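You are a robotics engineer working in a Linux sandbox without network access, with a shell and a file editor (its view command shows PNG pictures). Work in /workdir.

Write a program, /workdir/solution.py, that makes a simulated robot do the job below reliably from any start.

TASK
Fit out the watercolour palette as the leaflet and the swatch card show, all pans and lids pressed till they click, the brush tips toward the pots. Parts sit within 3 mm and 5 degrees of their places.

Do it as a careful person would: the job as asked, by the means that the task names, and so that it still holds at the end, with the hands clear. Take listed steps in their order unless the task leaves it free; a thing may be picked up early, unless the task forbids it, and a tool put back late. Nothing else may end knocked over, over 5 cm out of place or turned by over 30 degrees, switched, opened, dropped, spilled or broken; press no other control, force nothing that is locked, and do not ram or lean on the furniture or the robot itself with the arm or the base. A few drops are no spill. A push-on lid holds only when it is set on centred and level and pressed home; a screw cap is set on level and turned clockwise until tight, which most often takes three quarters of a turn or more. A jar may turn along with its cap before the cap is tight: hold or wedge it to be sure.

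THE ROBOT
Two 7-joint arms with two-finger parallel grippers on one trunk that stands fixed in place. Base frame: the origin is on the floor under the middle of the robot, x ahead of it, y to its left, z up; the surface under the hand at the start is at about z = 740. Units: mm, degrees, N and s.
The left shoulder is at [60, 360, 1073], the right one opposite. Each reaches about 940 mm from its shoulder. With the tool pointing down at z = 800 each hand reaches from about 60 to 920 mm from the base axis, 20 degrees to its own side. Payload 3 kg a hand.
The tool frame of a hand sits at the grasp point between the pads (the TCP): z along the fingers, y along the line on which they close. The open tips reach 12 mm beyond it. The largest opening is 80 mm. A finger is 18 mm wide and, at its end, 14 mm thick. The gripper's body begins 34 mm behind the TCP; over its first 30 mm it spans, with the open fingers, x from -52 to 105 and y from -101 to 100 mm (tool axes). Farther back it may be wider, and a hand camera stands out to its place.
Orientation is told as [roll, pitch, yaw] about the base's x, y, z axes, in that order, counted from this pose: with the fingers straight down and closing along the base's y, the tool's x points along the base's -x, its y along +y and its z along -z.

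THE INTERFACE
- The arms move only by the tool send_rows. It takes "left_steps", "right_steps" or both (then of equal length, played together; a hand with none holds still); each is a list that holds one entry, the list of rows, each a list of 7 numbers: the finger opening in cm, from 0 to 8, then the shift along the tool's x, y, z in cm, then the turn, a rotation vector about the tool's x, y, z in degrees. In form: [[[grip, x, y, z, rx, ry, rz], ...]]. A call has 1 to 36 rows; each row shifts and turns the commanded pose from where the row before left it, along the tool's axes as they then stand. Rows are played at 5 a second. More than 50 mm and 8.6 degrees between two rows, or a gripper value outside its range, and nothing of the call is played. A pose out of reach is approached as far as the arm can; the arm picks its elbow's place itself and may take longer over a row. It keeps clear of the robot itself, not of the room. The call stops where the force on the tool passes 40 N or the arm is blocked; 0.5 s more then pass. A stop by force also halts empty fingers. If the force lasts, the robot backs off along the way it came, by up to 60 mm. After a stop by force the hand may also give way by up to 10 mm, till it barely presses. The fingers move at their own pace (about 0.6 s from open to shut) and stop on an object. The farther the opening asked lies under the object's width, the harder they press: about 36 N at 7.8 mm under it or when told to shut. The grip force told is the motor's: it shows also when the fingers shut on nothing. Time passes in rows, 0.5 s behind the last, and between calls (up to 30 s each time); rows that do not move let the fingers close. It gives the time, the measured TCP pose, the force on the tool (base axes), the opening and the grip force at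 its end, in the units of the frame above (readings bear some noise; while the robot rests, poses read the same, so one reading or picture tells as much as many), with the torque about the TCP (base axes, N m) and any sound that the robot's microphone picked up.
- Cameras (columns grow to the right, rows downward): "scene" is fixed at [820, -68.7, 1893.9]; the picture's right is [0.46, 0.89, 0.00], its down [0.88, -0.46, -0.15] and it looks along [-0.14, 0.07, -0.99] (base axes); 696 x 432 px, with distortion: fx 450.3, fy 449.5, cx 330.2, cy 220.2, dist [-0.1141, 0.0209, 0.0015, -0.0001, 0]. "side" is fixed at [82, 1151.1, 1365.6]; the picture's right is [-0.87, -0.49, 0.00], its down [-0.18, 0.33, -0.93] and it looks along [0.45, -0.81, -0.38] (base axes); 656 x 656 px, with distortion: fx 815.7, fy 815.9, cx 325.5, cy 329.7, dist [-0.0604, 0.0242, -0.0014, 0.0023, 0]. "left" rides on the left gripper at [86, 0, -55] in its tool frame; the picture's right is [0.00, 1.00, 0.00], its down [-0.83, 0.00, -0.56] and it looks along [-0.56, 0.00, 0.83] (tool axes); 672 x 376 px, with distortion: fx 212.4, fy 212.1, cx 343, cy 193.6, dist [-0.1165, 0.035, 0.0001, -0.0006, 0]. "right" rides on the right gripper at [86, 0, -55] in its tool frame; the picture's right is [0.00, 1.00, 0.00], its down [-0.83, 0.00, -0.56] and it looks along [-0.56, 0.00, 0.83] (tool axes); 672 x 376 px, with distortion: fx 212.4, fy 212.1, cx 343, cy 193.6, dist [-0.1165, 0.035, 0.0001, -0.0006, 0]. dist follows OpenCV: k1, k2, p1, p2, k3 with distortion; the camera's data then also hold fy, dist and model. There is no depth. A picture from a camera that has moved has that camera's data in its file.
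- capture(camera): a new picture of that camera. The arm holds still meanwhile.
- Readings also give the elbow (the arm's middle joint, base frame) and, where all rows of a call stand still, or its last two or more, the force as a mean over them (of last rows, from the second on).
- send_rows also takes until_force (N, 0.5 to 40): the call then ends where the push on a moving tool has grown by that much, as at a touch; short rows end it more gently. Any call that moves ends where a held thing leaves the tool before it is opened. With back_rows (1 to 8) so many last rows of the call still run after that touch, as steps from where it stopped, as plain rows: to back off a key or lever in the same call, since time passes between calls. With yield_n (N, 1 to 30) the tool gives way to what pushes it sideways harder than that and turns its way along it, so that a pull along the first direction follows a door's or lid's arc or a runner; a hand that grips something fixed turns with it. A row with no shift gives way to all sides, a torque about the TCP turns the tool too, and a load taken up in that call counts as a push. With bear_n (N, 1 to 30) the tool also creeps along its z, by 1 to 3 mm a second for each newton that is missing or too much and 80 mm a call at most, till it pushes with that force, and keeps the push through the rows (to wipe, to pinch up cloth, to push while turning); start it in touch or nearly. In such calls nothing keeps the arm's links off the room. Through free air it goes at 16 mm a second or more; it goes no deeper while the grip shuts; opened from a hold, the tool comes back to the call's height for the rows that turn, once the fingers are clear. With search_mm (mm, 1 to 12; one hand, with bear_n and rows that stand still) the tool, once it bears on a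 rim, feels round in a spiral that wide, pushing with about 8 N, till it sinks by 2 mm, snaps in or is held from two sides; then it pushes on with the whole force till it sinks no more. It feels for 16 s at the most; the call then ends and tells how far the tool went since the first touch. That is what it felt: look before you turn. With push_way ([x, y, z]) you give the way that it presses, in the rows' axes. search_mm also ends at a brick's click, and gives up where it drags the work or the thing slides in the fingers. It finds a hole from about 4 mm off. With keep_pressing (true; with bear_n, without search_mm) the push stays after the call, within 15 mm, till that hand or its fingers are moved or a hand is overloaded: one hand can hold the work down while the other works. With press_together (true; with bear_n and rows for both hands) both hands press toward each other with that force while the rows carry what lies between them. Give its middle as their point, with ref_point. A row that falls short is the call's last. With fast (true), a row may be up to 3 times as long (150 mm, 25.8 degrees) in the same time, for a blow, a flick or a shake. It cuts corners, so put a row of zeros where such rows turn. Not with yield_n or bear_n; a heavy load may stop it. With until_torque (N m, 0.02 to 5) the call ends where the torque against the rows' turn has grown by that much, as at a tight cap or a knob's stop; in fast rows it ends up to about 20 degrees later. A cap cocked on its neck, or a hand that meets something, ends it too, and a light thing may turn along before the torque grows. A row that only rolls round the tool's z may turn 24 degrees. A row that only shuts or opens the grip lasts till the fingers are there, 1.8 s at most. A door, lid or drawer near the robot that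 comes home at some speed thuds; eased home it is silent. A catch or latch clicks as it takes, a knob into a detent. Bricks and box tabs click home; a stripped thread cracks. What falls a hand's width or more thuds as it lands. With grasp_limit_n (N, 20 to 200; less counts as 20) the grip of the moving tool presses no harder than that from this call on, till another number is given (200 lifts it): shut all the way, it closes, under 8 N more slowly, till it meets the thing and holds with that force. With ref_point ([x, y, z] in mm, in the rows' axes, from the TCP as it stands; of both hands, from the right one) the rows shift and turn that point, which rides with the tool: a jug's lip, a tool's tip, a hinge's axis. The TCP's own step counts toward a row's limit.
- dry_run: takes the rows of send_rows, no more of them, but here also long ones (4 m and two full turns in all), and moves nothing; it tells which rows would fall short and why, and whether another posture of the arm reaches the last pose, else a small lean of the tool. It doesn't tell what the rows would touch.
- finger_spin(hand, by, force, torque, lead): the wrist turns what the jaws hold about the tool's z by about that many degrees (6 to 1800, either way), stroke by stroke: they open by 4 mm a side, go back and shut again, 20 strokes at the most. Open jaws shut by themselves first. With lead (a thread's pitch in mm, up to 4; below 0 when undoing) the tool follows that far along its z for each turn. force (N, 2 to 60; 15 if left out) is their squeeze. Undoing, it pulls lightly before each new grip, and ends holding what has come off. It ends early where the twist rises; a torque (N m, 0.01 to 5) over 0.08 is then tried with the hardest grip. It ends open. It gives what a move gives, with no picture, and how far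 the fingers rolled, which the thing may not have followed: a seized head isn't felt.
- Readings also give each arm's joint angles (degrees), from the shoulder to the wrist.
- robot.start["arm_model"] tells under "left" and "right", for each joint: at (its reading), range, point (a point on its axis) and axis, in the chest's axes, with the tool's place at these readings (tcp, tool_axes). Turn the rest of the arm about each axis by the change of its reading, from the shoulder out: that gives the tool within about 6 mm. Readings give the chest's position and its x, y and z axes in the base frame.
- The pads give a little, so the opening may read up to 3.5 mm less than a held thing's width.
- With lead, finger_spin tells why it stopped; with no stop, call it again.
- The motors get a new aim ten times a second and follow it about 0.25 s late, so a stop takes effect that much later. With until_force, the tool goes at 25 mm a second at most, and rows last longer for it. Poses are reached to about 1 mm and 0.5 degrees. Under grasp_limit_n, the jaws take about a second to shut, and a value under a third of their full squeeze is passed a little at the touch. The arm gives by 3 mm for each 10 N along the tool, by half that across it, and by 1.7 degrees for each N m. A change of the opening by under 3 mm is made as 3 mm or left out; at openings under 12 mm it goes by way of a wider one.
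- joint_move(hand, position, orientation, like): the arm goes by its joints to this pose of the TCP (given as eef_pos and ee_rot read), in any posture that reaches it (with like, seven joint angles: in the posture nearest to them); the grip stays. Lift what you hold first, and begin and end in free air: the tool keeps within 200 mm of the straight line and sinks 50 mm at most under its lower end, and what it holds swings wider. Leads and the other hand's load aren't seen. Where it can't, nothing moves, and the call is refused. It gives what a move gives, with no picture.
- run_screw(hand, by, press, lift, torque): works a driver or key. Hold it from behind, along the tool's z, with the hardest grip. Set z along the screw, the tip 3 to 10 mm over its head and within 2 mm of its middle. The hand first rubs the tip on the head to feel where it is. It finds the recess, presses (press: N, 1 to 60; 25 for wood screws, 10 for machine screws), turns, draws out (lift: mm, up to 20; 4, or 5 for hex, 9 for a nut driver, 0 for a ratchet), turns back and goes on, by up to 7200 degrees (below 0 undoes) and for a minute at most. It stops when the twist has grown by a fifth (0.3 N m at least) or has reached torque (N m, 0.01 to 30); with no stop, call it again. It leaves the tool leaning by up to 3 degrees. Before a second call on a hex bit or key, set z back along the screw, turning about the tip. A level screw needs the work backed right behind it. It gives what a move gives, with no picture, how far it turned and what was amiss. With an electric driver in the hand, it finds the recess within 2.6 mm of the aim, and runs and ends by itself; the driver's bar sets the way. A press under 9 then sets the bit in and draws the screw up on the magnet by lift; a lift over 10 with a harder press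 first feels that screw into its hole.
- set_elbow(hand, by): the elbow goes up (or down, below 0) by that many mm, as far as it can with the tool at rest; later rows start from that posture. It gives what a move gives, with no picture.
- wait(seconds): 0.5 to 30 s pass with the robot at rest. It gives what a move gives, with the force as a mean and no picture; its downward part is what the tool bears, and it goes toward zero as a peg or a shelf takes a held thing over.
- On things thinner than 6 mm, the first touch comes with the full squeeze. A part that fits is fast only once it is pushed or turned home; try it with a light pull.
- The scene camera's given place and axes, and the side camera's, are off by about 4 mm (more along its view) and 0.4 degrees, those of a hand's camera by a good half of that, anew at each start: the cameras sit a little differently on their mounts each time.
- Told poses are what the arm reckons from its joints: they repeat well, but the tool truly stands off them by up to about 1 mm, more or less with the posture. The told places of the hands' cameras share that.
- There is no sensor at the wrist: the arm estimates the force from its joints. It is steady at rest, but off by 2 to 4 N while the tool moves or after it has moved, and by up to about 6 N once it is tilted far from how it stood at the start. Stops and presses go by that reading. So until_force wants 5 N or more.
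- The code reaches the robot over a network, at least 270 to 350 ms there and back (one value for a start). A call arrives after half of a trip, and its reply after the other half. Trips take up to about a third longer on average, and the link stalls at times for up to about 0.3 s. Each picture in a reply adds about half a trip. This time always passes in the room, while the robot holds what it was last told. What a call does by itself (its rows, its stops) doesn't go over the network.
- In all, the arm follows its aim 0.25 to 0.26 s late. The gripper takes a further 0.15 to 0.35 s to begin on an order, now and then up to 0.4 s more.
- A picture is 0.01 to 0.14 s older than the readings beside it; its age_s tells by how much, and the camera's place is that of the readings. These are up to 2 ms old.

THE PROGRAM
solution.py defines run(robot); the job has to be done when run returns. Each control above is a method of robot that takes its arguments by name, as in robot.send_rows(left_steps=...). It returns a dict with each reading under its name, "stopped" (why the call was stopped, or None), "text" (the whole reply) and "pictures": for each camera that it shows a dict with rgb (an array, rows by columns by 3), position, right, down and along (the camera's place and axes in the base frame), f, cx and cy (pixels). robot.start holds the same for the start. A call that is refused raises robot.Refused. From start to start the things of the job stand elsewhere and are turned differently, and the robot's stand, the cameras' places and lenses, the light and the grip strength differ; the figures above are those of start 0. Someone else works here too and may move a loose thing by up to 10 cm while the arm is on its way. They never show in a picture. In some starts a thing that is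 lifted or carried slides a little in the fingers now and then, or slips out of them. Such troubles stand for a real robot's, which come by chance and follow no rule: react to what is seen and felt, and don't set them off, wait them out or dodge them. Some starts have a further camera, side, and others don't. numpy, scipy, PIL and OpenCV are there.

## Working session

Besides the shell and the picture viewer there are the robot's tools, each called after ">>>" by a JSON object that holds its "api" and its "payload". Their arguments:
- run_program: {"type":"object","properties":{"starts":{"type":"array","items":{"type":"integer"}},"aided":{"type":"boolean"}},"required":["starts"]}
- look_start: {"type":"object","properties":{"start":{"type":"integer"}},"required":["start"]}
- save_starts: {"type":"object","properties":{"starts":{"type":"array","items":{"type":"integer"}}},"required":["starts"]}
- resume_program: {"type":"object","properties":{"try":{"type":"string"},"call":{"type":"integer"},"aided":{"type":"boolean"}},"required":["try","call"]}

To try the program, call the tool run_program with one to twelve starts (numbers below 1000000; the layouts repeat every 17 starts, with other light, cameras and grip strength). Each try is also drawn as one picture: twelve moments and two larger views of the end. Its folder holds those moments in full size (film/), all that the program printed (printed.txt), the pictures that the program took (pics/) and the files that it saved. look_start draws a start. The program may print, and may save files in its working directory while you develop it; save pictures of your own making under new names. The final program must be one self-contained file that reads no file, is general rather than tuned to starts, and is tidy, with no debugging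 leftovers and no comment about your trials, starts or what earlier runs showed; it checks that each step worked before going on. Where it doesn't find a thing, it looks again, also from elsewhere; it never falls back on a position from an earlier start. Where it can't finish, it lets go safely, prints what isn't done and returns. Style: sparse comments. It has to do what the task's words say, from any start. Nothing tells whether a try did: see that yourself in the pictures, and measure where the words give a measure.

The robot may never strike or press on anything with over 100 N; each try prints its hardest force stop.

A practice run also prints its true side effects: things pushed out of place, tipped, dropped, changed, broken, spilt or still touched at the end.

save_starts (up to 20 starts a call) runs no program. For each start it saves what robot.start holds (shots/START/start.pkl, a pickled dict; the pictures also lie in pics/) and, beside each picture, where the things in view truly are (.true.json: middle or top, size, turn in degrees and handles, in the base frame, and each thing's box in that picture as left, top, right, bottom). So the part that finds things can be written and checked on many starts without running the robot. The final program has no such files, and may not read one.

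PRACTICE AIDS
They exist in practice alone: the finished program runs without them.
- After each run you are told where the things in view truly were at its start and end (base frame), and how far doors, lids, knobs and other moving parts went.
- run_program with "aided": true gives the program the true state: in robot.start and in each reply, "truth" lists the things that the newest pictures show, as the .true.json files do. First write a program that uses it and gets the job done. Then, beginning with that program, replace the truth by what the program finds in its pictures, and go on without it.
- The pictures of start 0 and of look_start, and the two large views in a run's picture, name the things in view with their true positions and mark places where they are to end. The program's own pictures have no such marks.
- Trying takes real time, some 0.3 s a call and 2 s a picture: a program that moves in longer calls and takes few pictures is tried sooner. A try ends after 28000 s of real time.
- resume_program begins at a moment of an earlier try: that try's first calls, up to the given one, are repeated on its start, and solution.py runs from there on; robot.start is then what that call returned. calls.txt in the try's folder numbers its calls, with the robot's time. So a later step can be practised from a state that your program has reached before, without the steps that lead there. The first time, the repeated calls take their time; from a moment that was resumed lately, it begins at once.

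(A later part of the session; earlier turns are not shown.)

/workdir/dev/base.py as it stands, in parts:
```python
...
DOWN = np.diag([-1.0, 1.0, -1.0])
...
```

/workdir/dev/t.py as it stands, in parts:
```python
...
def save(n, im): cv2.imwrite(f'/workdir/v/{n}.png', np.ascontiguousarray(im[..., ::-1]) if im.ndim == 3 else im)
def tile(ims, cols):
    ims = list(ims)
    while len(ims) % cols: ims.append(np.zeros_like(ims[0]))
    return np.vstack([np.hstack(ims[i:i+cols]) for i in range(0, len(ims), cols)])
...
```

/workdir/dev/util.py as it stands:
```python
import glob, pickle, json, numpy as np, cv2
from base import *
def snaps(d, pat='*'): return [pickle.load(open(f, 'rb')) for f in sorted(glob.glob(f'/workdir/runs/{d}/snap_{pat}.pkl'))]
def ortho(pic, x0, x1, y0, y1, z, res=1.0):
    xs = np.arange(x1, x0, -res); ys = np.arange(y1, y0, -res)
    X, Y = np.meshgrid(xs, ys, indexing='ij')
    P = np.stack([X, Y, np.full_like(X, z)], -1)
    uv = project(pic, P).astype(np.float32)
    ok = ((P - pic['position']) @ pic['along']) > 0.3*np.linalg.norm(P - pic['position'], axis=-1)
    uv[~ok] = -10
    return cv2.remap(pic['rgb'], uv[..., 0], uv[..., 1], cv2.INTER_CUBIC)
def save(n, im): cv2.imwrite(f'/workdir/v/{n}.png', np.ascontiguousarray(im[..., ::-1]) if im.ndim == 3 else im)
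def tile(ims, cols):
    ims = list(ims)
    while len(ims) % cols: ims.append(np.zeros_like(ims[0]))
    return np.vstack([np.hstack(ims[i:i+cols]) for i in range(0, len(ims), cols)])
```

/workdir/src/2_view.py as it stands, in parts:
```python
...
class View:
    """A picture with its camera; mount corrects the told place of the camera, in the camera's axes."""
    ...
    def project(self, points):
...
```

View /workdir/start0/pics/000_scene.png

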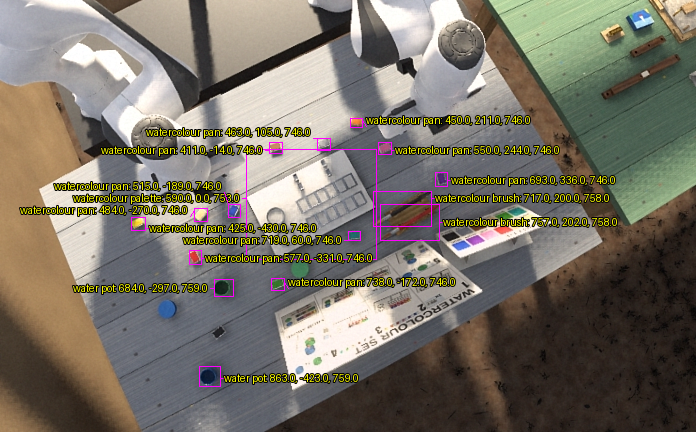

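View /workdir/runs/009_start0/film.png

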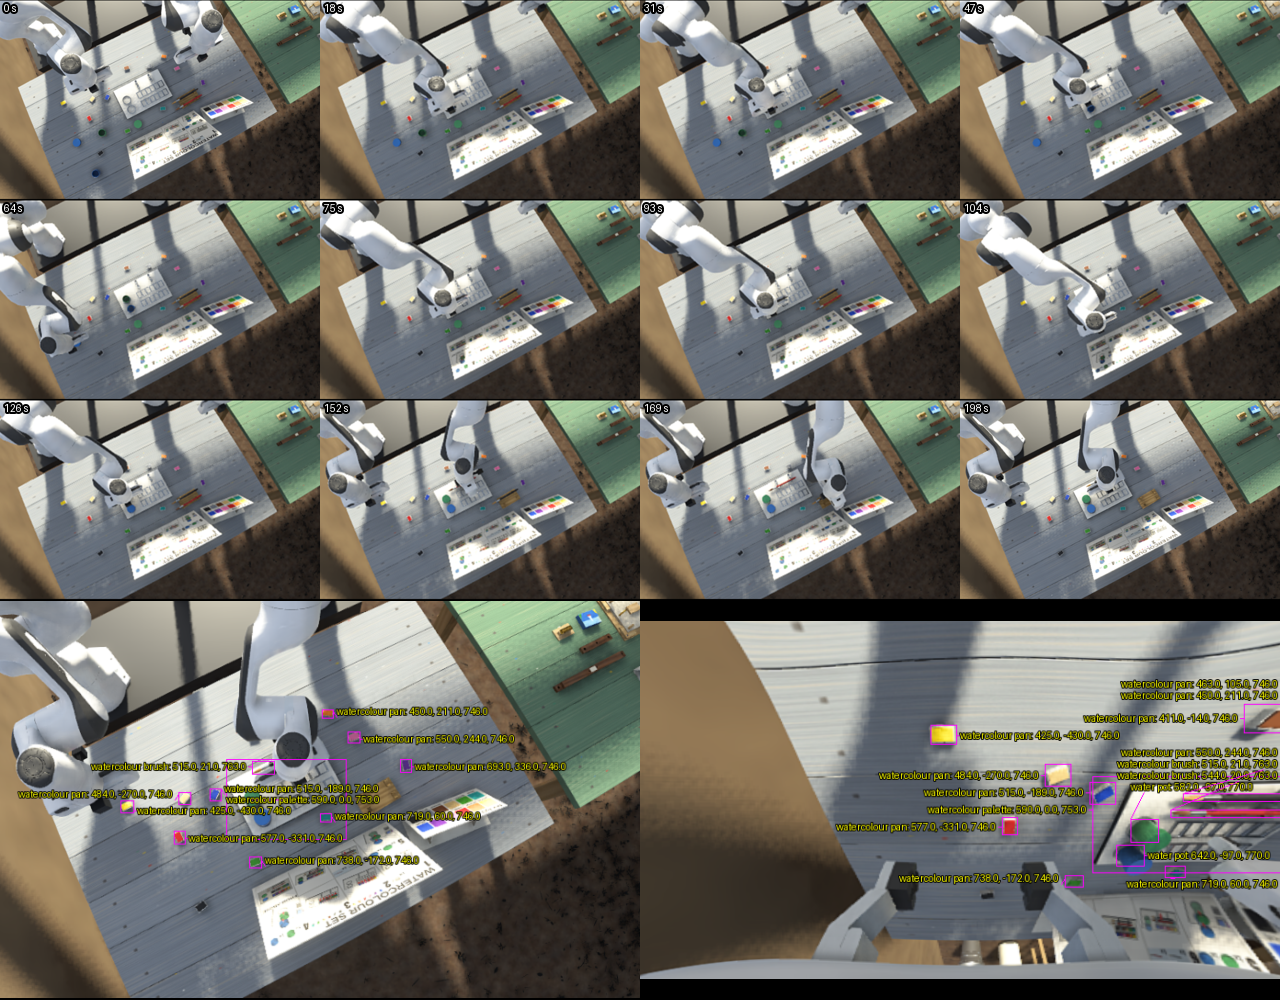

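```bash
cd /workdir; cat dev/geo.py; echo ------; cat dev/g4.py; ls v; cat runs/009_start0/log.txt | cut -c1-220 | head -70
```

```text
from util import *
from scipy.optimize import least_squares
from scipy.ndimage import map_coordinates, gaussian_filter
def adj(pic, c):
    A = np.array([pic['right'], pic['down'], pic['along']]).T
    U,_,Vt = np.linalg.svd(A); A = U@Vt
    q = dict(pic); B = A @ Rot.from_rotvec(np.radians(c[3:6])).as_matrix()
    q['position'] = pic['position'] + A @ c[:3]; q['right'], q['down'], q['along'] = B.T
    return q
def seg(a, b, n, m=0.1):
    a = np.array(a, float); b = np.array(b, float); t = np.linspace(m, 1-m, n)[:, None]
    return a + (b-a)*t, np.tile((b-a)/np.linalg.norm(b-a), (n, 1))
def rect(u, v, w, l, z, n1, n2):
    c = [(u-w/2, v-l/2, z), (u+w/2, v-l/2, z), (u+w/2, v+l/2, z), (u-w/2, v+l/2, z)]
    return [seg(c[i], c[(i+1) % 4], (n1, n2)[i % 2]) for i in range(4)]
def circ(u, v, r, z, n):
    a = np.arange(n)*2*np.pi/n
    return np.c_[u+r*np.cos(a), v+r*np.sin(a), 0*a+z], np.c_[-np.sin(a), np.cos(a), 0*a]
def fingermask(pic, uv):
    u, v = uv.T
    bad = (u < 4) | (u > 667) | (v < 4) | (v > 340)
    bad |= (v > 245) & (np.abs(np.abs(u-343)-110-(v-250)*0.5) < 55+(v-250)*0.3)
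    return ~bad
def measure(pic, P, T, R, sign=None):
    if 'g' not in pic: pic['g'] = pic['rgb'].astype(float).mean(2)
    uv = project(pic, P); d = project(pic, P+T*0.1)-uv; d /= np.linalg.norm(d, axis=1)[:, None]
    n = np.c_[d[:, 1], -d[:, 0]]
    s = np.arange(-R, R+0.01, 0.1)
    pr = 0
    for k in (-1.5, 0, 1.5):
        q = uv[:, None]+n[:, None]*s[None, :, None]+k*d[:, None]
        pr = pr + map_coordinates(pic['g'], [q[..., 1], q[..., 0]], order=3, mode='nearest', prefilter=False)/3
    gr = np.gradient(pr, 0.1, axis=1)
    gr = np.abs(gr) if sign is None else np.where(sign[:, None] == 0, np.abs(gr), gr*sign[:, None])
    i = np.argmax(gr*np.exp(-0.5*(s/R)**2), 1)
    ok = (i > 0) & (i < len(s)-1) & (gr[np.arange(len(i)), i] > 4) & fingermask(pic, uv) & ((P-pic['position'])@pic['along'] > 0.45*np.linalg.norm(P-pic['position'], axis=1))
    return uv+n*s[i][:, None], n, ok
def solve(pics, model, x0, free, radii, prior={}):
    x = dict(x0)
    for R in radii:
        obs = []
        for p in pics:
            q = adj(p, np.array([x[f'c{i}'] for i in range(6)])); P, T, S, vis = model(x, q)
            m, n, ok = measure(q, P, T, R, S); p['g'] = q['g']; obs.append((m, n, ok & vis))
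        def res(v):
            y = dict(x); y.update(zip(free, v)); out = []
            for p, (m, n, ok) in zip(pics, obs):
                q = adj(p, np.array([y[f'c{i}'] for i in range(6)]))
                out.append((((project(q, model(y, q)[0])-m)*n).sum(1))[ok])
            out.append([(y[k]-m)/s*0.3 for k, (m, s) in prior.items()])
            return np.concatenate(out)
        r = least_squares(res, [x[k] for k in free], loss='cauchy', f_scale=max(0.3, R/4), max_nfev=6, x_scale='jac')
        x.update(zip(free, r.x))
    solve.obs = obs; print('rms', np.median(np.abs(r.fun))*1.48, len(r.fun)); print({k: round(float(x[k]), 2) for k in free})
    return x
def place(x, parts, q):
    P = np.vstack([p[0] for p in parts]); T = np.vstack([p[1] for p in parts])
    R = Rot.from_euler('z', x['yaw'], degrees=True).as_matrix()
    P = P@R.T+[x['x'], x['y'], 740]; T = T@R.T
    S = np.concatenate([np.full(len(p[0]), p[2]) for p in parts]); V = np.concatenate([np.full(len(p[0]), p[3]) for p in parts])
    face = np.einsum('ij,ij->i', np.cross(T, [0, 0, 1]), q['position']-P)
    return P, T, S, (V == 0) | (V*face > 5)
def draw(pic, x, model, f=2):
    q = adj(pic, np.array([x[f'c{i}'] for i in range(6)])); P, T, S, vis = model(x, q)
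    im = cv2.resize(pic['rgb'], None, fx=f, fy=f, interpolation=cv2.INTER_CUBIC)
    for u, v in project(q, P[vis]):
        if abs(u) < 2000 and abs(v) < 2000: cv2.circle(im, (int(((u+.5)*f-.5)*16), int(((v+.5)*f-.5)*16)), 16, (255, 0, 0), -1, cv2.LINE_AA, 4)
    return im[::-1, ::-1]
------
from geo import *
s=snaps('006_start0'); x=pickle.load(open('x1.pkl','rb')); c=np.array([x[f'c{i}'] for i in range(6)])
def O(i,z,u0,u1,v0,v1,res=0.125):
    o=ortho(adj(s[i],c),x['x']+v0,x['x']+v1,x['y']-u1,x['y']-u0,z,res).copy()
    for u in range(u0,u1+1):
        if u%5==0: cv2.line(o,(int((u-u0)/res),0),(int((u-u0)/res),8 if u%10 else 20),(255,0,0))
    for v in range(v0,v1+1):
        if v%5==0: cv2.line(o,(0,int((v1-v)/res)),(8 if v%10 else 20,int((v1-v)/res)),(255,0,0))
    return o
save('a',np.hstack([O(11,765.5,-10,20,-90,-30),O(11,757,-10,20,-90,-30),O(9,765.5,-10,20,-90,-30),O(10,765.5,-90,-60,-90,-30),O(10,757,-90,-60,-90,-30)]))
# lids
def m(y,q):
    P,T=circ(y['lx'],y['ly'],y['r'],y['lz'],60); P2,T2=circ(y['lx'],y['ly'],y['r'],740,60)
    f=np.einsum('ij,ij->i',np.cross(T,[0,0,1]),q['position']-P)
    return np.vstack([P,P2]),np.vstack([T,T2]),np.zeros(120),np.r_[f<1e9,f>10]
for name,vs,uv in (('blue',(22,21),(672-1-246-368*3/8-5,376-1-90-320*3/8)),('green',(7,21),(672-1-507,376-1-80-75))):
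    p0=onplane(adj(s[vs[0]],c),[uv],750)[0]
    y=dict(x); y.update(lx=p0[0],ly=p0[1],r=22,lz=750)
    y=solve([s[i] for i in vs],m,y,['lx','ly'],[12,8,5]); y=solve([s[i] for i in vs],m,y,['lx','ly','r','lz'],[4,3,2])
a.png
b.png
leaf0.png
leaf1.png
leaf2.png
scenes0.png
scenes1.png
scenes2.png
sides.png
{'stopped': None, 'right hand would fall short': 'row 1 (row 1: the arm is stretched; short by 5.0 mm and 0.0 degrees; no clear posture reaches the last pose from here; it does with the tool turned by [0.0, -30.0, 0.0] d
{'stopped': None, 'every row is in reach': '', 'pictures': {}} every row is in reach
BLUE POT
down z 768.6 err [ 0.7 -0.4  0.6] F [0.6, -1.7, -1.5] w 64.0 0.0 [] t 9.1
grip z 768.3 err [ 0.1 -0.1  0. ] F [-0.2, -0.9, -0.5] w 39.4 35.6 [] t 10.9
up z 819.7 err [-0.4  0.2 -0.3] F [0.7, 0.8, -1.4] w 39.4 36.3 [] t 12.3
hover z 801.4 err [-0.2 -0.1 -0.6] F [-0.5, 0.0, -3.0] w 39.4 36.5 [] t 17.8
hover z 790.9 err [-0.   0.3 -0.1] F [-0.4, -0.1, -1.4] w 39.4 35.7 [] t 19.6
bear6 z 783.7 err [ 1.1  0.3 -7.2] F [0.9, -1.1, 4.9] w 39.4 36.4 [] t 22.8
bear15 z 783.3 err [ 0.6 -0.3 -0.4] F [0.0, 0.5, 13.4] w 39.4 35.8 [] t 25.4
bear25 z 777.3 err [ 0.  -0.7 -6. ] F [-0.5, 2.4, 24.0] w 39.4 36.0 [] t 28.0
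open z 776.4 err [ 0.6  0.1 -0.9] F [1.6, 0.6, -2.8] w 52.4 0.0 [] t 30.9
GREEN POT
down z 768.4 err [ 0.7 -0.2  0.4] F [0.3, -1.4, -2.5] w 64.3 0.0 [] t 37.8
grip z 768.3 err [ 0.2 -0.4  0.1] F [0.4, -1.0, -2.6] w 39.0 36.1 [] t 39.6
up z 819.6 err [-0.4 -0.2 -0.4] F [0.6, -1.4, -2.9] w 39.0 36.1 [] t 41.1
hover z 801.8 err [ 0.5  0.8 -0.2] F [-0.6, -0.9, -0.7] w 39.0 35.9 [] t 45.2
hover z 790.9 err [ 0.3  0.5 -0.1] F [-0.2, 2.0, -2.4] w 39.0 36.1 [] t 47.1
bear6 z 779.3 err [ -0.8  -1.3 -11.7] F [0.1, -2.3, 3.1] w 39.0 35.9 [] t 50.2
bear15 z 779.1 err [ 0.3  0.2 -0.2] F [-0.9, -2.4, 13.7] w 39.0 36.1 [] t 52.8
bear25 z 778.9 err [ 0.2  0.3 -0.2] F [-0.6, -1.8, 24.8] w 39.0 35.5 [] t 55.4
open z 778.1 err [ 0.5 -0.5 -0.8] F [-1.0, 0.8, -3.6] w 52.0 0.1 [] t 57.9
BLUE LID
down z 754.9 err [ 0.4  1.1 -0.1] F [1.5, -0.7, -2.6] w 64.0 0.1 [] t 65.8
grip z 754.7 err [ 0.2 -0.1 -0.2] F [1.2, -0.7, -2.4] w 43.9 36.2 [] t 68.2
up z 824.4 err [-0.7  0.2 -0.6] F [-0.3, -1.3, -2.2] w 43.9 36.1 [] t 69.8
hover z 818.7 err [-0.4  0.1 -0.3] F [0.5, 1.3, -2.4] w 43.9 36.1 [] t 74.5
hover z 808.3 err [0.2 0.2 0.3] F [-1.4, -0.8, -2.1] w 43.9 36.4 [] t 76.4
bear6 z 803.3 err [ 0.9  0.6 -4.9] F [0.2, -1.2, 6.3] w 43.9 36.6 [] t 79.5
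bear12 z 802.0 err [ 0.4 -0.5 -1.3] F [-1.2, -1.6, 10.9] w 43.9 36.0 [] t 82.1
bear18 z 793.2 err [ 0.2 -0.4 -8.8] F [0.2, -3.7, 17.0] w 43.9 35.5 ['heard: snap'] t 84.7
bear24 z 792.9 err [ 0.3  0.2 -0.3] F [-1.1, -2.7, 23.7] w 43.9 35.8 [] t 87.4
bear30 z 792.7 err [ 0.3  0.1 -0.2] F [-1.7, -1.7, 29.9] w 43.8 35.5 [] t 90.0
open z 793.1 err [-0.2 -0.2  0.4] F [0.8, 0.0, -2.9] w 53.9 0.0 [] t 93.0
GREEN LID
down z 755.4 err [-1.  -0.4  0.4] F [0.1, -0.9, -1.7] w 63.8 0.1 [] t 99.6
grip z 755.1 err [-0.8 -0.2 -0.1] F [0.0, -0.8, -2.4] w 43.6 35.6 [] t 102.2
up z 824.5 err [ 1.2  0.4 -0.5] F [-0.6, 0.1, -4.1] w 43.6 36.3 [] t 103.8
hover z 819.6 err [-0.2  0.6  0.6] F [1.7, 1.4, -0.9] w 43.6 36.7 [] t 107.4
hover z 808.4 err [-0.5 -0.1  0.4] F [1.8, -0.5, -1.9] w 43.6 35.9 [] t 109.3
bear6 z 795.9 err [ -0.8  -0.  -12.3] F [-0.4, 1.4, 4.9] w 43.6 36.0 [] t 112.4
bear12 z 794.8 err [ 0.6 -0.3 -1.1] F [-0.4, -0.6, 12.3] w 43.6 35.8 ['heard: snap'] t 115.0
bear18 z 794.6 err [ 0.3  0.1 -0.2] F [-1.0, -2.5, 18.4] w 43.6 35.5 [] t 117.6
bear24 z 794.3 err [ 0.2  0.  -0.3] F [-1.3, -0.9, 23.3] w 43.6 36.0 [] t 120.2
bear30 z 792.6 err [ 0.   0.2 -1.7] F [-0.1, -2.1, 30.2] w 43.6 36.0 [] t 122.8
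open z 793.1 err [-0.2 -0.1  0.5] F [1.6, -0.9, -0.1] w 53.5 0.0 [] t 125.9
RED
down z 765.1 err [0.3 0.2 0.1] F [0.7, 0.0, 1.2] w 24.4 0.0 [] t 136.5
grip z 765.3 err [0.1 0.  0.2] F [1.2, -0.7, 1.1] w 9.0 36.0 [] t 138.1
up z 809.5 err [-0.4  0.6 -0.5] F [0.4, -0.3, 0.2] w 9.0 36.4 [] t 139.5
hover z 789.9 err [-0.4  0.  -0.1] F [-0.3, 0.2, 1.5] w 9.0 36.5 [] t 144.0
hover z 779.1 err [-0.1  0.   0.1] F [-0.2, 0.4, 0.4] w 9.0 36.6 [] t 145.9
bear6 z 770.2 err [-0.  -0.2 -8.8] F [-0.7, -0.3, 5.5] w 9.0 36.1 [] t 149.0
bear12 z 770.1 err [ 0.4 -0.5 -0.1] F [-0.5, -0.5, 11.6] w 9.0 36.3 [] t 151.6
bear18 z 769.7 err [ 0.3  0.1 -0.4] F [-1.2, 0.4, 17.7] w 9.0 35.9 [] t 154.2
bear25 z 768.6 err [ 0.1 -0.4 -1.1] F [0.0, -0.5, 20.8] w 9.2 36.6 [] t 156.9
open z 768.6 err [-0.3 -0.2  0. ] F [0.4, -1.4, 0.9] w 15.1 0.1 [] t 159.9
BLACK
down z 765.8 err [0.6 0.1 0.8] F [0.1, -1.6, 2.1] w 24.1 0.0 [] t 167.3
grip z 765.8 err [0.1 0.2 0.4] F [-0.1, -1.6, 1.6] w 9.0 36.2 [] t 169.1
up z 809.6 err [ 0.3  0.4 -0.4] F [1.0, -1.5, -0.4] w 9.0 36.1 [] t 170.5
hover z 788.6 err [ 0.   0.  -1.4] F [0.3, -0.4, 1.6] w 8.8 35.8 [] t 174.8
hover z 778.3 err [-0.2  0.2 -0.7] F [-0.8, -1.0, 2.1] w 8.8 36.2 [] t 176.7
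bear6 z 772.0 err [ 0.   0.4 -6.6] F [0.1, -0.9, 5.3] w 8.8 36.1 [] t 179.8
bear12 z 771.4 err [ 0.  -0.2 -0.6] F [-0.6, 0.3, 13.2] w 8.8 36.2 [] t 182.4
bear18 z 771.4 err [ 0.2 -0.1  0. ] F [-1.4, -1.3, 19.0] w 8.8 36.4 [] t 185.0
bear25 z 771.1 err [ 0.2 -0.1 -0.3] F [-1.4, -0.8, 24.9] w 8.8 35.9 [] t 187.6
open z 771.2 err [-0.1  0.1  0.1] F [-0.3, -1.1, 0.6] w 14.8 0.1 [] t 190.1
```

View /workdir/v/leaf0.png

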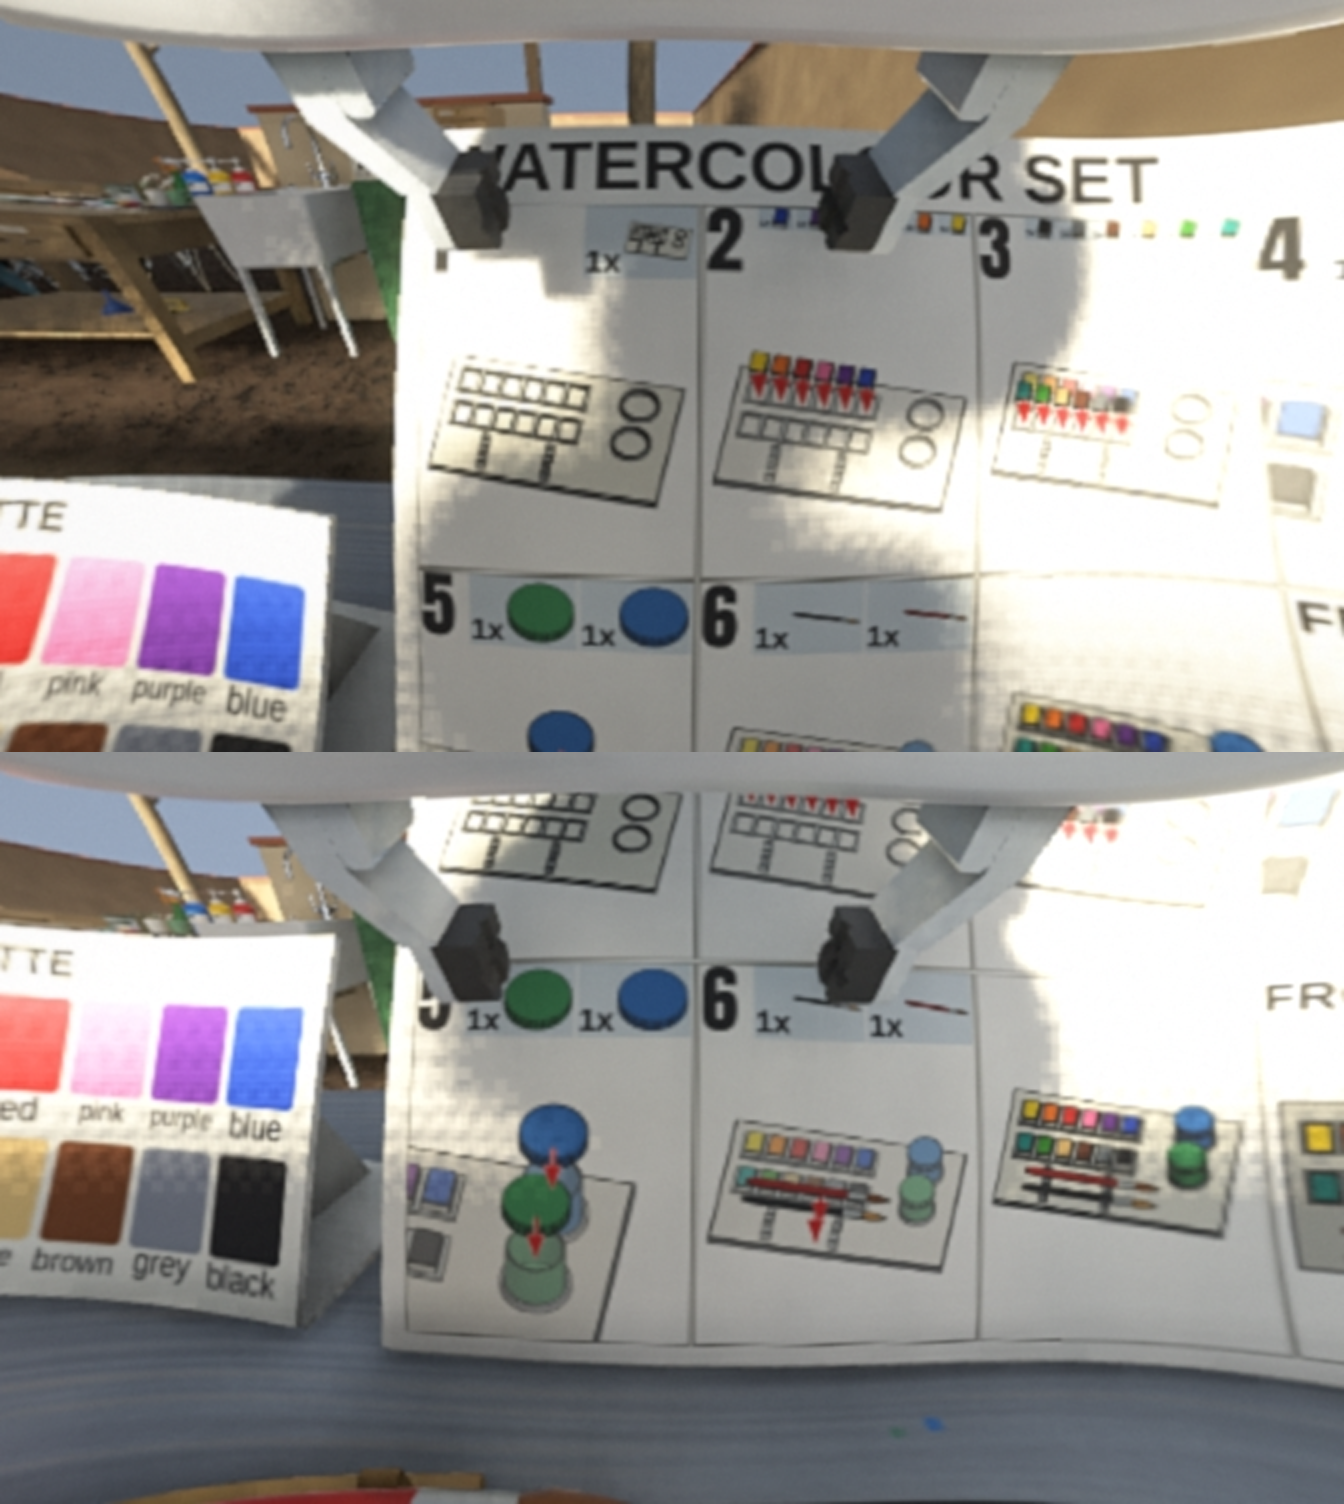

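```bash
cd /workdir; python -c "
import pickle; d=pickle.load(open('dev/leaf.pkl','rb')); print(type(d)); print(d if len(str(d))<3000 else str(d)[:3000])"; cat shots/1/pics/000_scene.true.json | head -c 1500; ls runs/003_start1
```

```text
<class 'list'>
[array([[[ 88,  86,  82],
        [ 89,  86,  82],
        [ 89,  87,  82],
        ...,
        [ 47,  49,  51],
        [ 47,  49,  51],
        [ 47,  49,  51]],

       [[ 89,  87,  82],
        [ 89,  87,  83],
        [ 90,  88,  83],
        ...,
        [ 47,  49,  51],
        [ 47,  49,  51],
        [ 47,  49,  51]],

       [[ 89,  88,  83],
        [ 90,  88,  84],
        [ 90,  89,  84],
        ...,
        [ 47,  49,  51],
        [ 47,  49,  51],
        [ 47,  49,  51]],

       ...,

       [[149, 149, 145],
        [149, 149, 145],
        [149, 149, 145],
        ...,
        [ 85,  92, 102],
        [ 85,  92, 102],
        [ 85,  91, 101]],

       [[150, 149, 145],
        [149, 149, 145],
        [149, 149, 145],
        ...,
        [ 85,  92, 102],
        [ 85,  92, 101],
        [ 85,  91, 101]],

       [[150, 149, 145],
        [150, 149, 145],
        [149, 149, 145],
        ...,
        [ 85,  92, 102],
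        [ 85,  92, 102],
        [ 85,  91, 101]]], shape=(1000, 1300, 3), dtype=uint8), array([[[ 64,  61,  57],
        [ 65,  61,  58],
        [ 65,  61,  58],
        ...,
        [165, 136,  97],
        [165, 136,  97],
        [164, 135,  97]],

       [[ 68,  65,  61],
        [ 68,  65,  61],
        [ 68,  65,  61],
        ...,
        [165, 136,  97],
        [165, 136,  97],
        [164, 135,  97]],

       [[ 72,  70,  65],
        [ 72,  70,  65],
        [ 72,  69,  65],
        ...,
        [165, 136,  97],
        [165, 136,  97],
        [164, 135,  97]],

       ...,

       [[131, 131, 125],
        [134, 134, 128],
        [137, 137, 131],
        ...,
        [ 82,  89, 100],
        [ 82,  89, 100],
        [ 82,  89,  99]],

       [[131, 131, 125],
        [134, 134, 128],
        [137, 138, 132],
        ...,
        [ 82,  89,  99],
        [ 82,  89,  99],
        [ 82,  89,  99]],

       [[131, 131, 125],
        [134, 134, 128],
        [137, 138, 131],
        ...,
        [ 82,  89,  99],
        [ 82,  89,  99],
        [ 82,  89,  99]]], shape=(1000, 1300, 3), dtype=uint8)]
{"time_s": 0.0, "things": [{"name": "watercolour palette", "centre": [640.0, 0.0, 753.0], "size": [290.0, 184.0, 26.0], "yaw": -90.0, "tilt": 0, "foot_top_z": [740.0, 765.0], "box": [264, 219, 380, 304]}, {"name": "water pot", "centre": [816.0, -471.0, 759.0], "size": [40.0, 40.0, 38.0], "yaw": -86.0, "tilt": 0, "foot_top_z": [740.0, 778.0], "box": [154, 352, 173, 368]}, {"name": "water pot", "centre": [704.0, -229.0, 759.0], "size": [40.0, 40.0, 38.0], "yaw": 111.0, "tilt": 0, "foot_top_z": [740.0, 778.0], "box": [235, 293, 252, 309]}, {"name": "watercolour brush", "centre": [763.0, 276.0, 758.0], "size": [178.0, 10.0, 10.0], "yaw": -92.0, "tilt": 5, "foot_top_z":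 [753.0, 764.0], "box": [399, 276, 462, 290]}, {"name": "watercolour brush", "centre": [723.0, 277.0, 758.0], "size": [178.0, 10.0, 10.0], "yaw": -92.0, "tilt": 5, "foot_top_z": [753.0, 764.0], "box": [396, 262, 459, 275]}, {"name": "watercolour pan", "centre": [644.0, -235.0, 746.0], "size": [20.0, 30.0, 12.0], "yaw": -46.0, "tilt": 0, "foot_top_z": [740.0, 752.0], "box": [232, 274, 245, 286]}, {"name": "watercolour pan", "centre": [549.0, 269.0, 746.0], "size": [20.0, 30.0, 12.0], "yaw": -95.0, "tilt": 0, "foot_top_z": [740.0, 752.0], "box": [404, 205, 413, 217]}, {"name": "watercolour pan", "centre": [367.0, -148.0, 746.0], "size": [20.0, 30.0, 12.0], "yaw": 172.0, "tilt": 0, "foot_top_z": [740.0, 752.0], "box": [246, 175, 258, 184]}, {"name": "watercolour pan", "centre": [434.0, -2.0, 746.0], "size": [20.0, 30.0calls.txt
film
film.png
pics
printed.txt
snap_000_left_survey.pkl
snap_001_right_survey.pkl
snap_002_left_survey.pkl
snap_003_right_survey.pkl
snap_004_left_survey.pkl
snap_005_right_survey.pkl
snap_006_left_survey.pkl
snap_007_right_survey.pkl
snap_008_left_survey.pkl
snap_009_right_survey.pkl
snap_010_left_survey.pkl
snap_011_right_survey.pkl
snap_012_left_f30.pkl
snap_013_right_f30.pkl
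snap_014_scene_clear.pkl
solution.py
```

```bash
cd /workdir; ls runs/007_start0 | head -50; cat > /tmp/a.py <<'E'
exec(open('/workdir/dev/t.py').read())
fs=sorted(glob.glob('/workdir/runs/007_start0/snap_*.pkl'))[:6]
ims=[pickle.load(open(f,'rb'))['rgb'][::-1,::-1] for f in fs]
save('a',tile(ims,2))
fs=sorted(glob.glob('/workdir/runs/009_start0/snap_*.pkl'))
ims=[pickle.load(open(fs[i],'rb'))['rgb'][::-1,::-1] for i in (6,8,12,20,24,26,36,37)]
save('b',tile(ims,2))
E
python /tmp/a.py
```

```text
calls.txt
film
film.png
log.txt
pics
printed.txt
snap_000_right_pre.pkl
snap_001_right_grip.pkl
snap_002_right_held.pkl
snap_003_right_over.pkl
snap_004_right_hover.pkl
snap_005_right_in.pkl
snap_006_right_after.pkl
snap_007_right_pre.pkl
snap_008_right_grip.pkl
snap_009_right_held.pkl
snap_010_right_over.pkl
snap_011_right_hover.pkl
snap_012_right_in.pkl
snap_013_right_after.pkl
snap_014_right_pre.pkl
snap_015_right_grip.pkl
snap_016_right_held.pkl
snap_017_right_over.pkl
snap_018_right_hover.pkl
snap_019_right_in.pkl
snap_020_right_after.pkl
snap_021_right_pre.pkl
snap_022_right_grip.pkl
snap_023_right_held.pkl
snap_024_right_over.pkl
snap_025_right_hover.pkl
snap_026_right_in.pkl
snap_027_right_after.pkl
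snap_028_right_pre.pkl
snap_029_right_grip.pkl
snap_030_right_held.pkl
snap_031_right_over.pkl
snap_032_right_hover.pkl
snap_033_right_in.pkl
snap_034_right_after.pkl
snap_035_right_end.pkl
solution.py
```

View /workdir/v/a.png

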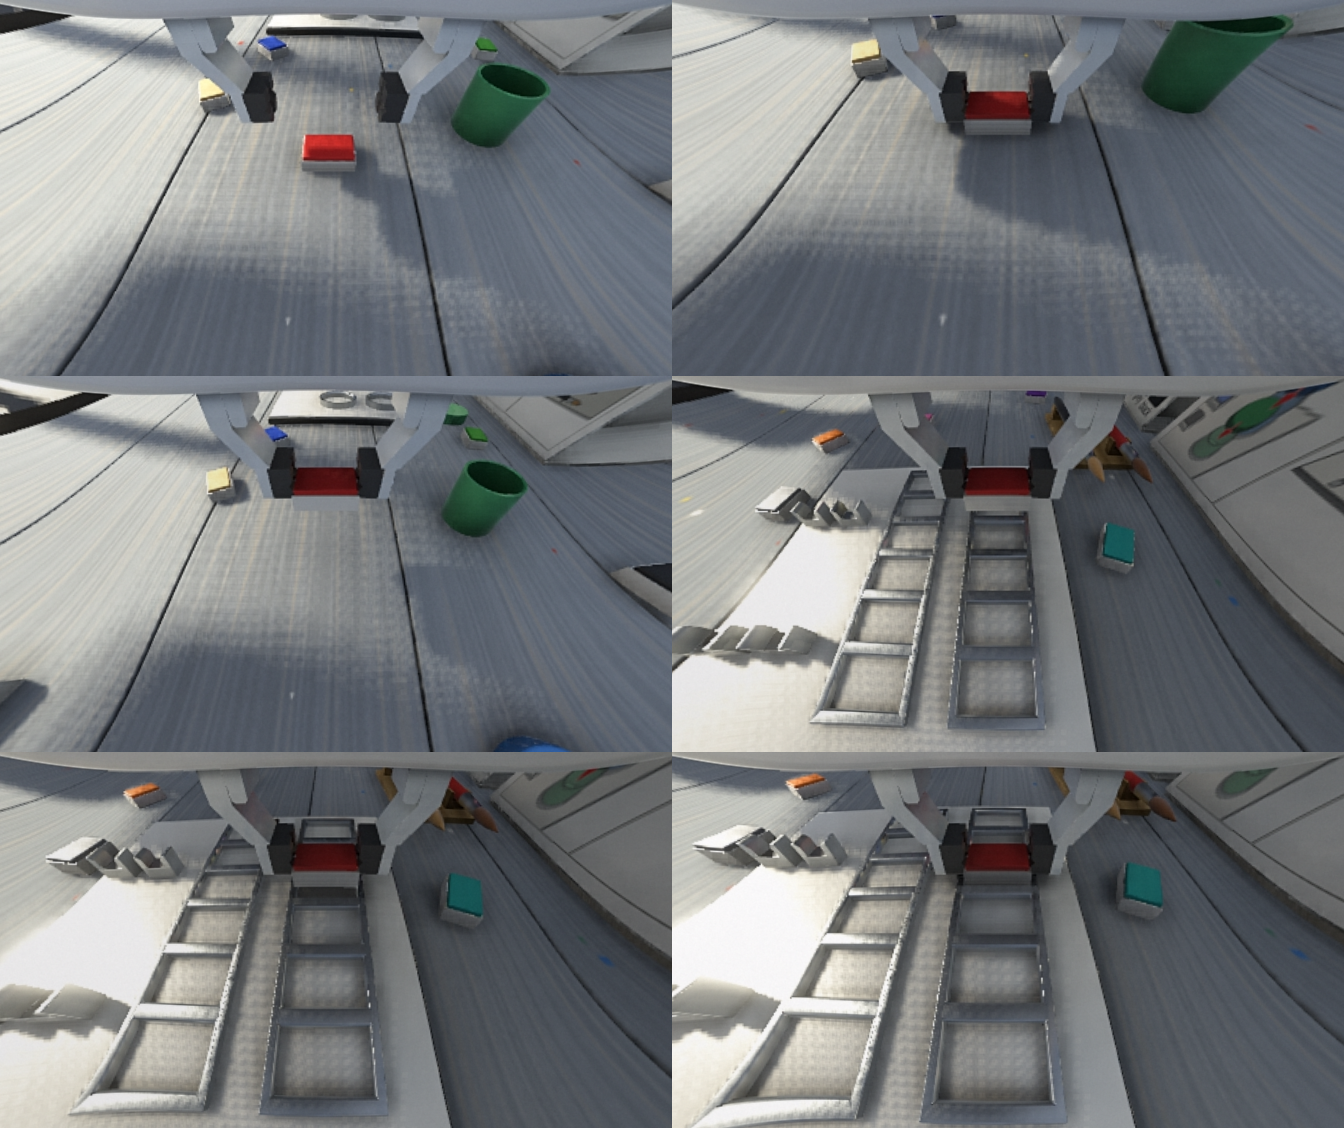

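View /workdir/v/b.png

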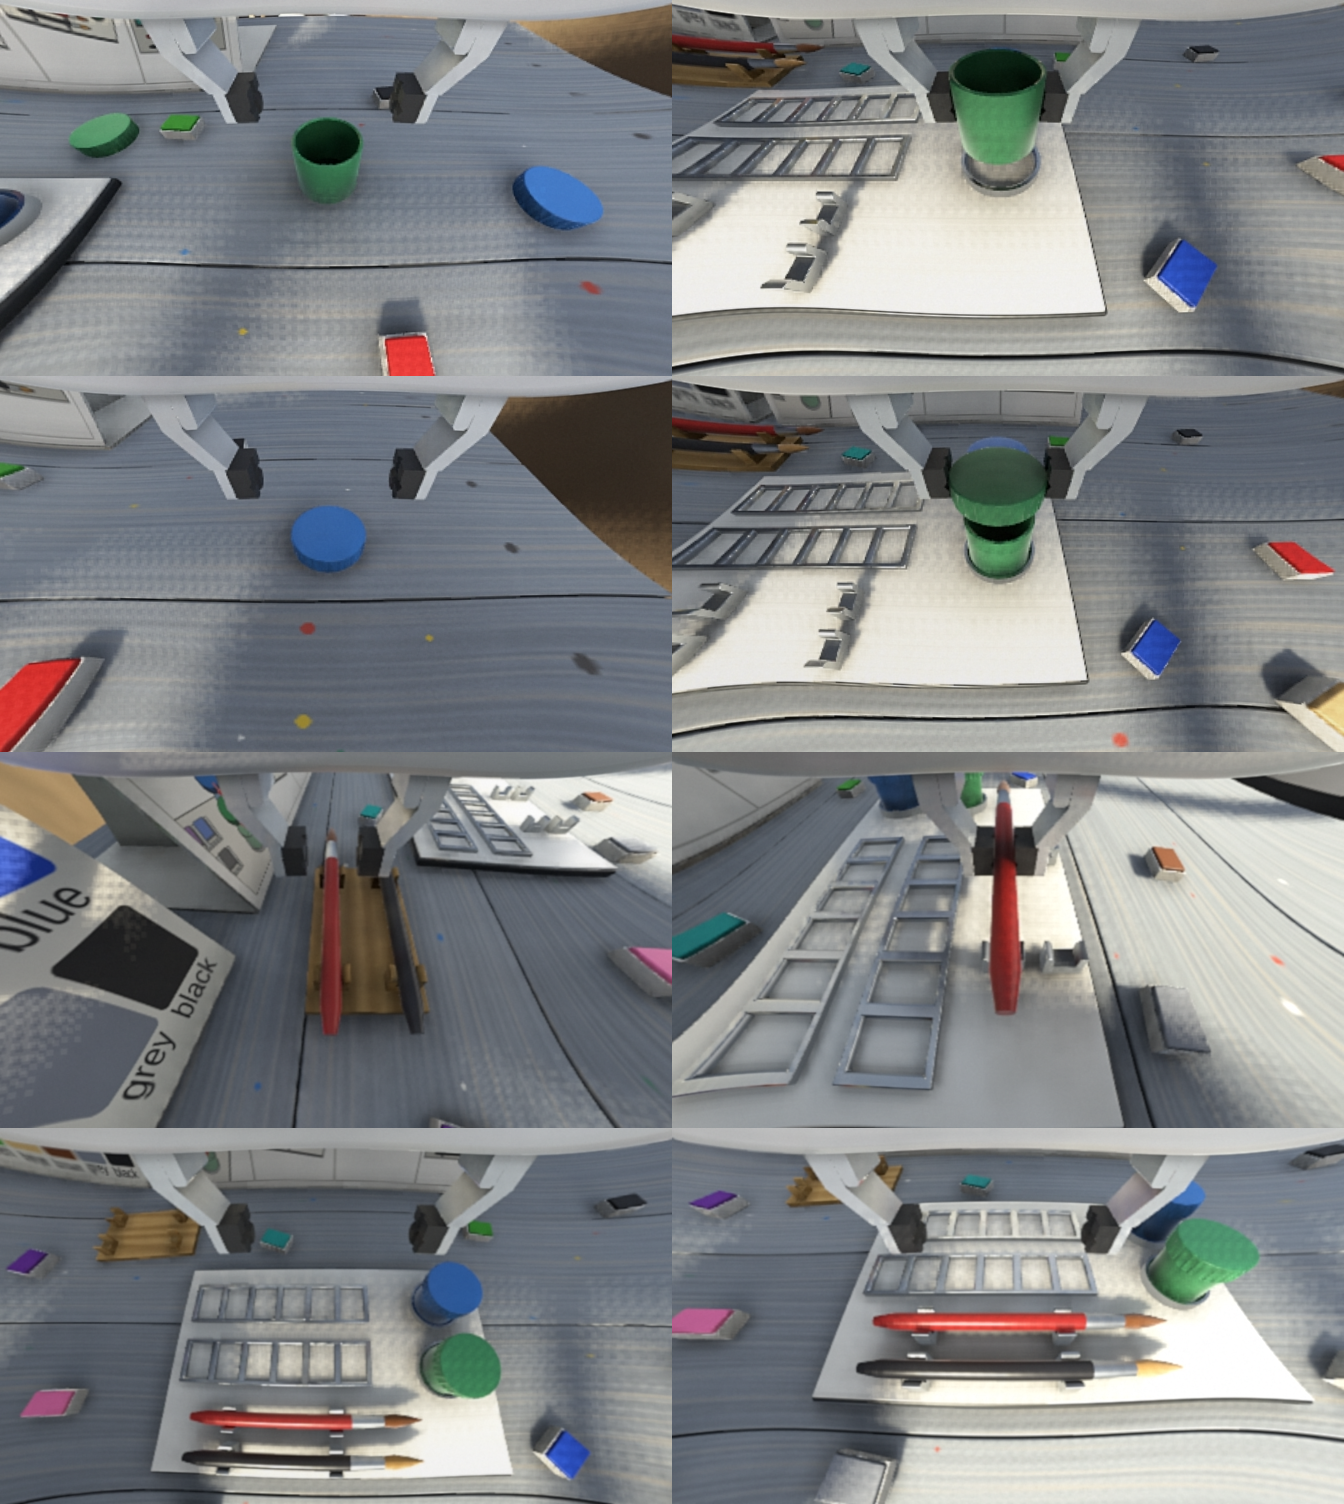

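```bash
cd /workdir; cat > /tmp/a.py <<'E'
exec(open('/workdir/dev/t.py').read())
out=[]
for n in range(17):
    s=pickle.load(open(f'/workdir/shots/{n}/start.pkl','rb'))
    if 'side' not in s['pictures']: continue
    v=View(s['pictures']['side'],np.zeros(6))
    for h in HANDS:
        p=np.array(s[h+'_eef_pos']);R=Rotation.from_euler('xyz', s[h+'_ee_rot'], degrees=True).as_matrix() @ DOWN
        c=v.project(p+[0,0,90]); d=np.linalg.norm(p-v.origin); r=190/d*v.focal[0]
        if not(r*.5<c[0]<v.rgb.shape[1]-r*.5 and r*.5<c[1]<v.rgb.shape[0]-r*.5): continue
        f=420/(2*r); M=np.array([[f,0,210-f*c[0]],[0,f,210-f*c[1]]])
        im=cv2.warpAffine(v.rgb,M,(420,420),flags=cv2.INTER_CUBIC)
        for b,col in ((box((-32,32),(-101,101),(-34,-110)),(255,0,0)),(box((60,105),(-25,25),(-40,-90)),(0,255,0))):
            q=v.project(b@R.T+p)*f+M[:,2]
            for i in range(8):
                for j in (1,2,4):
                    if i&j==0: cv2.line(im,tuple(q[i].astype(int)),tuple(q[i|j].astype(int)),col,1)
        out.append(im)
print(len(out)); save('a',tile(out[:9],3))
E
python /tmp/a.py
```

```text
34
```

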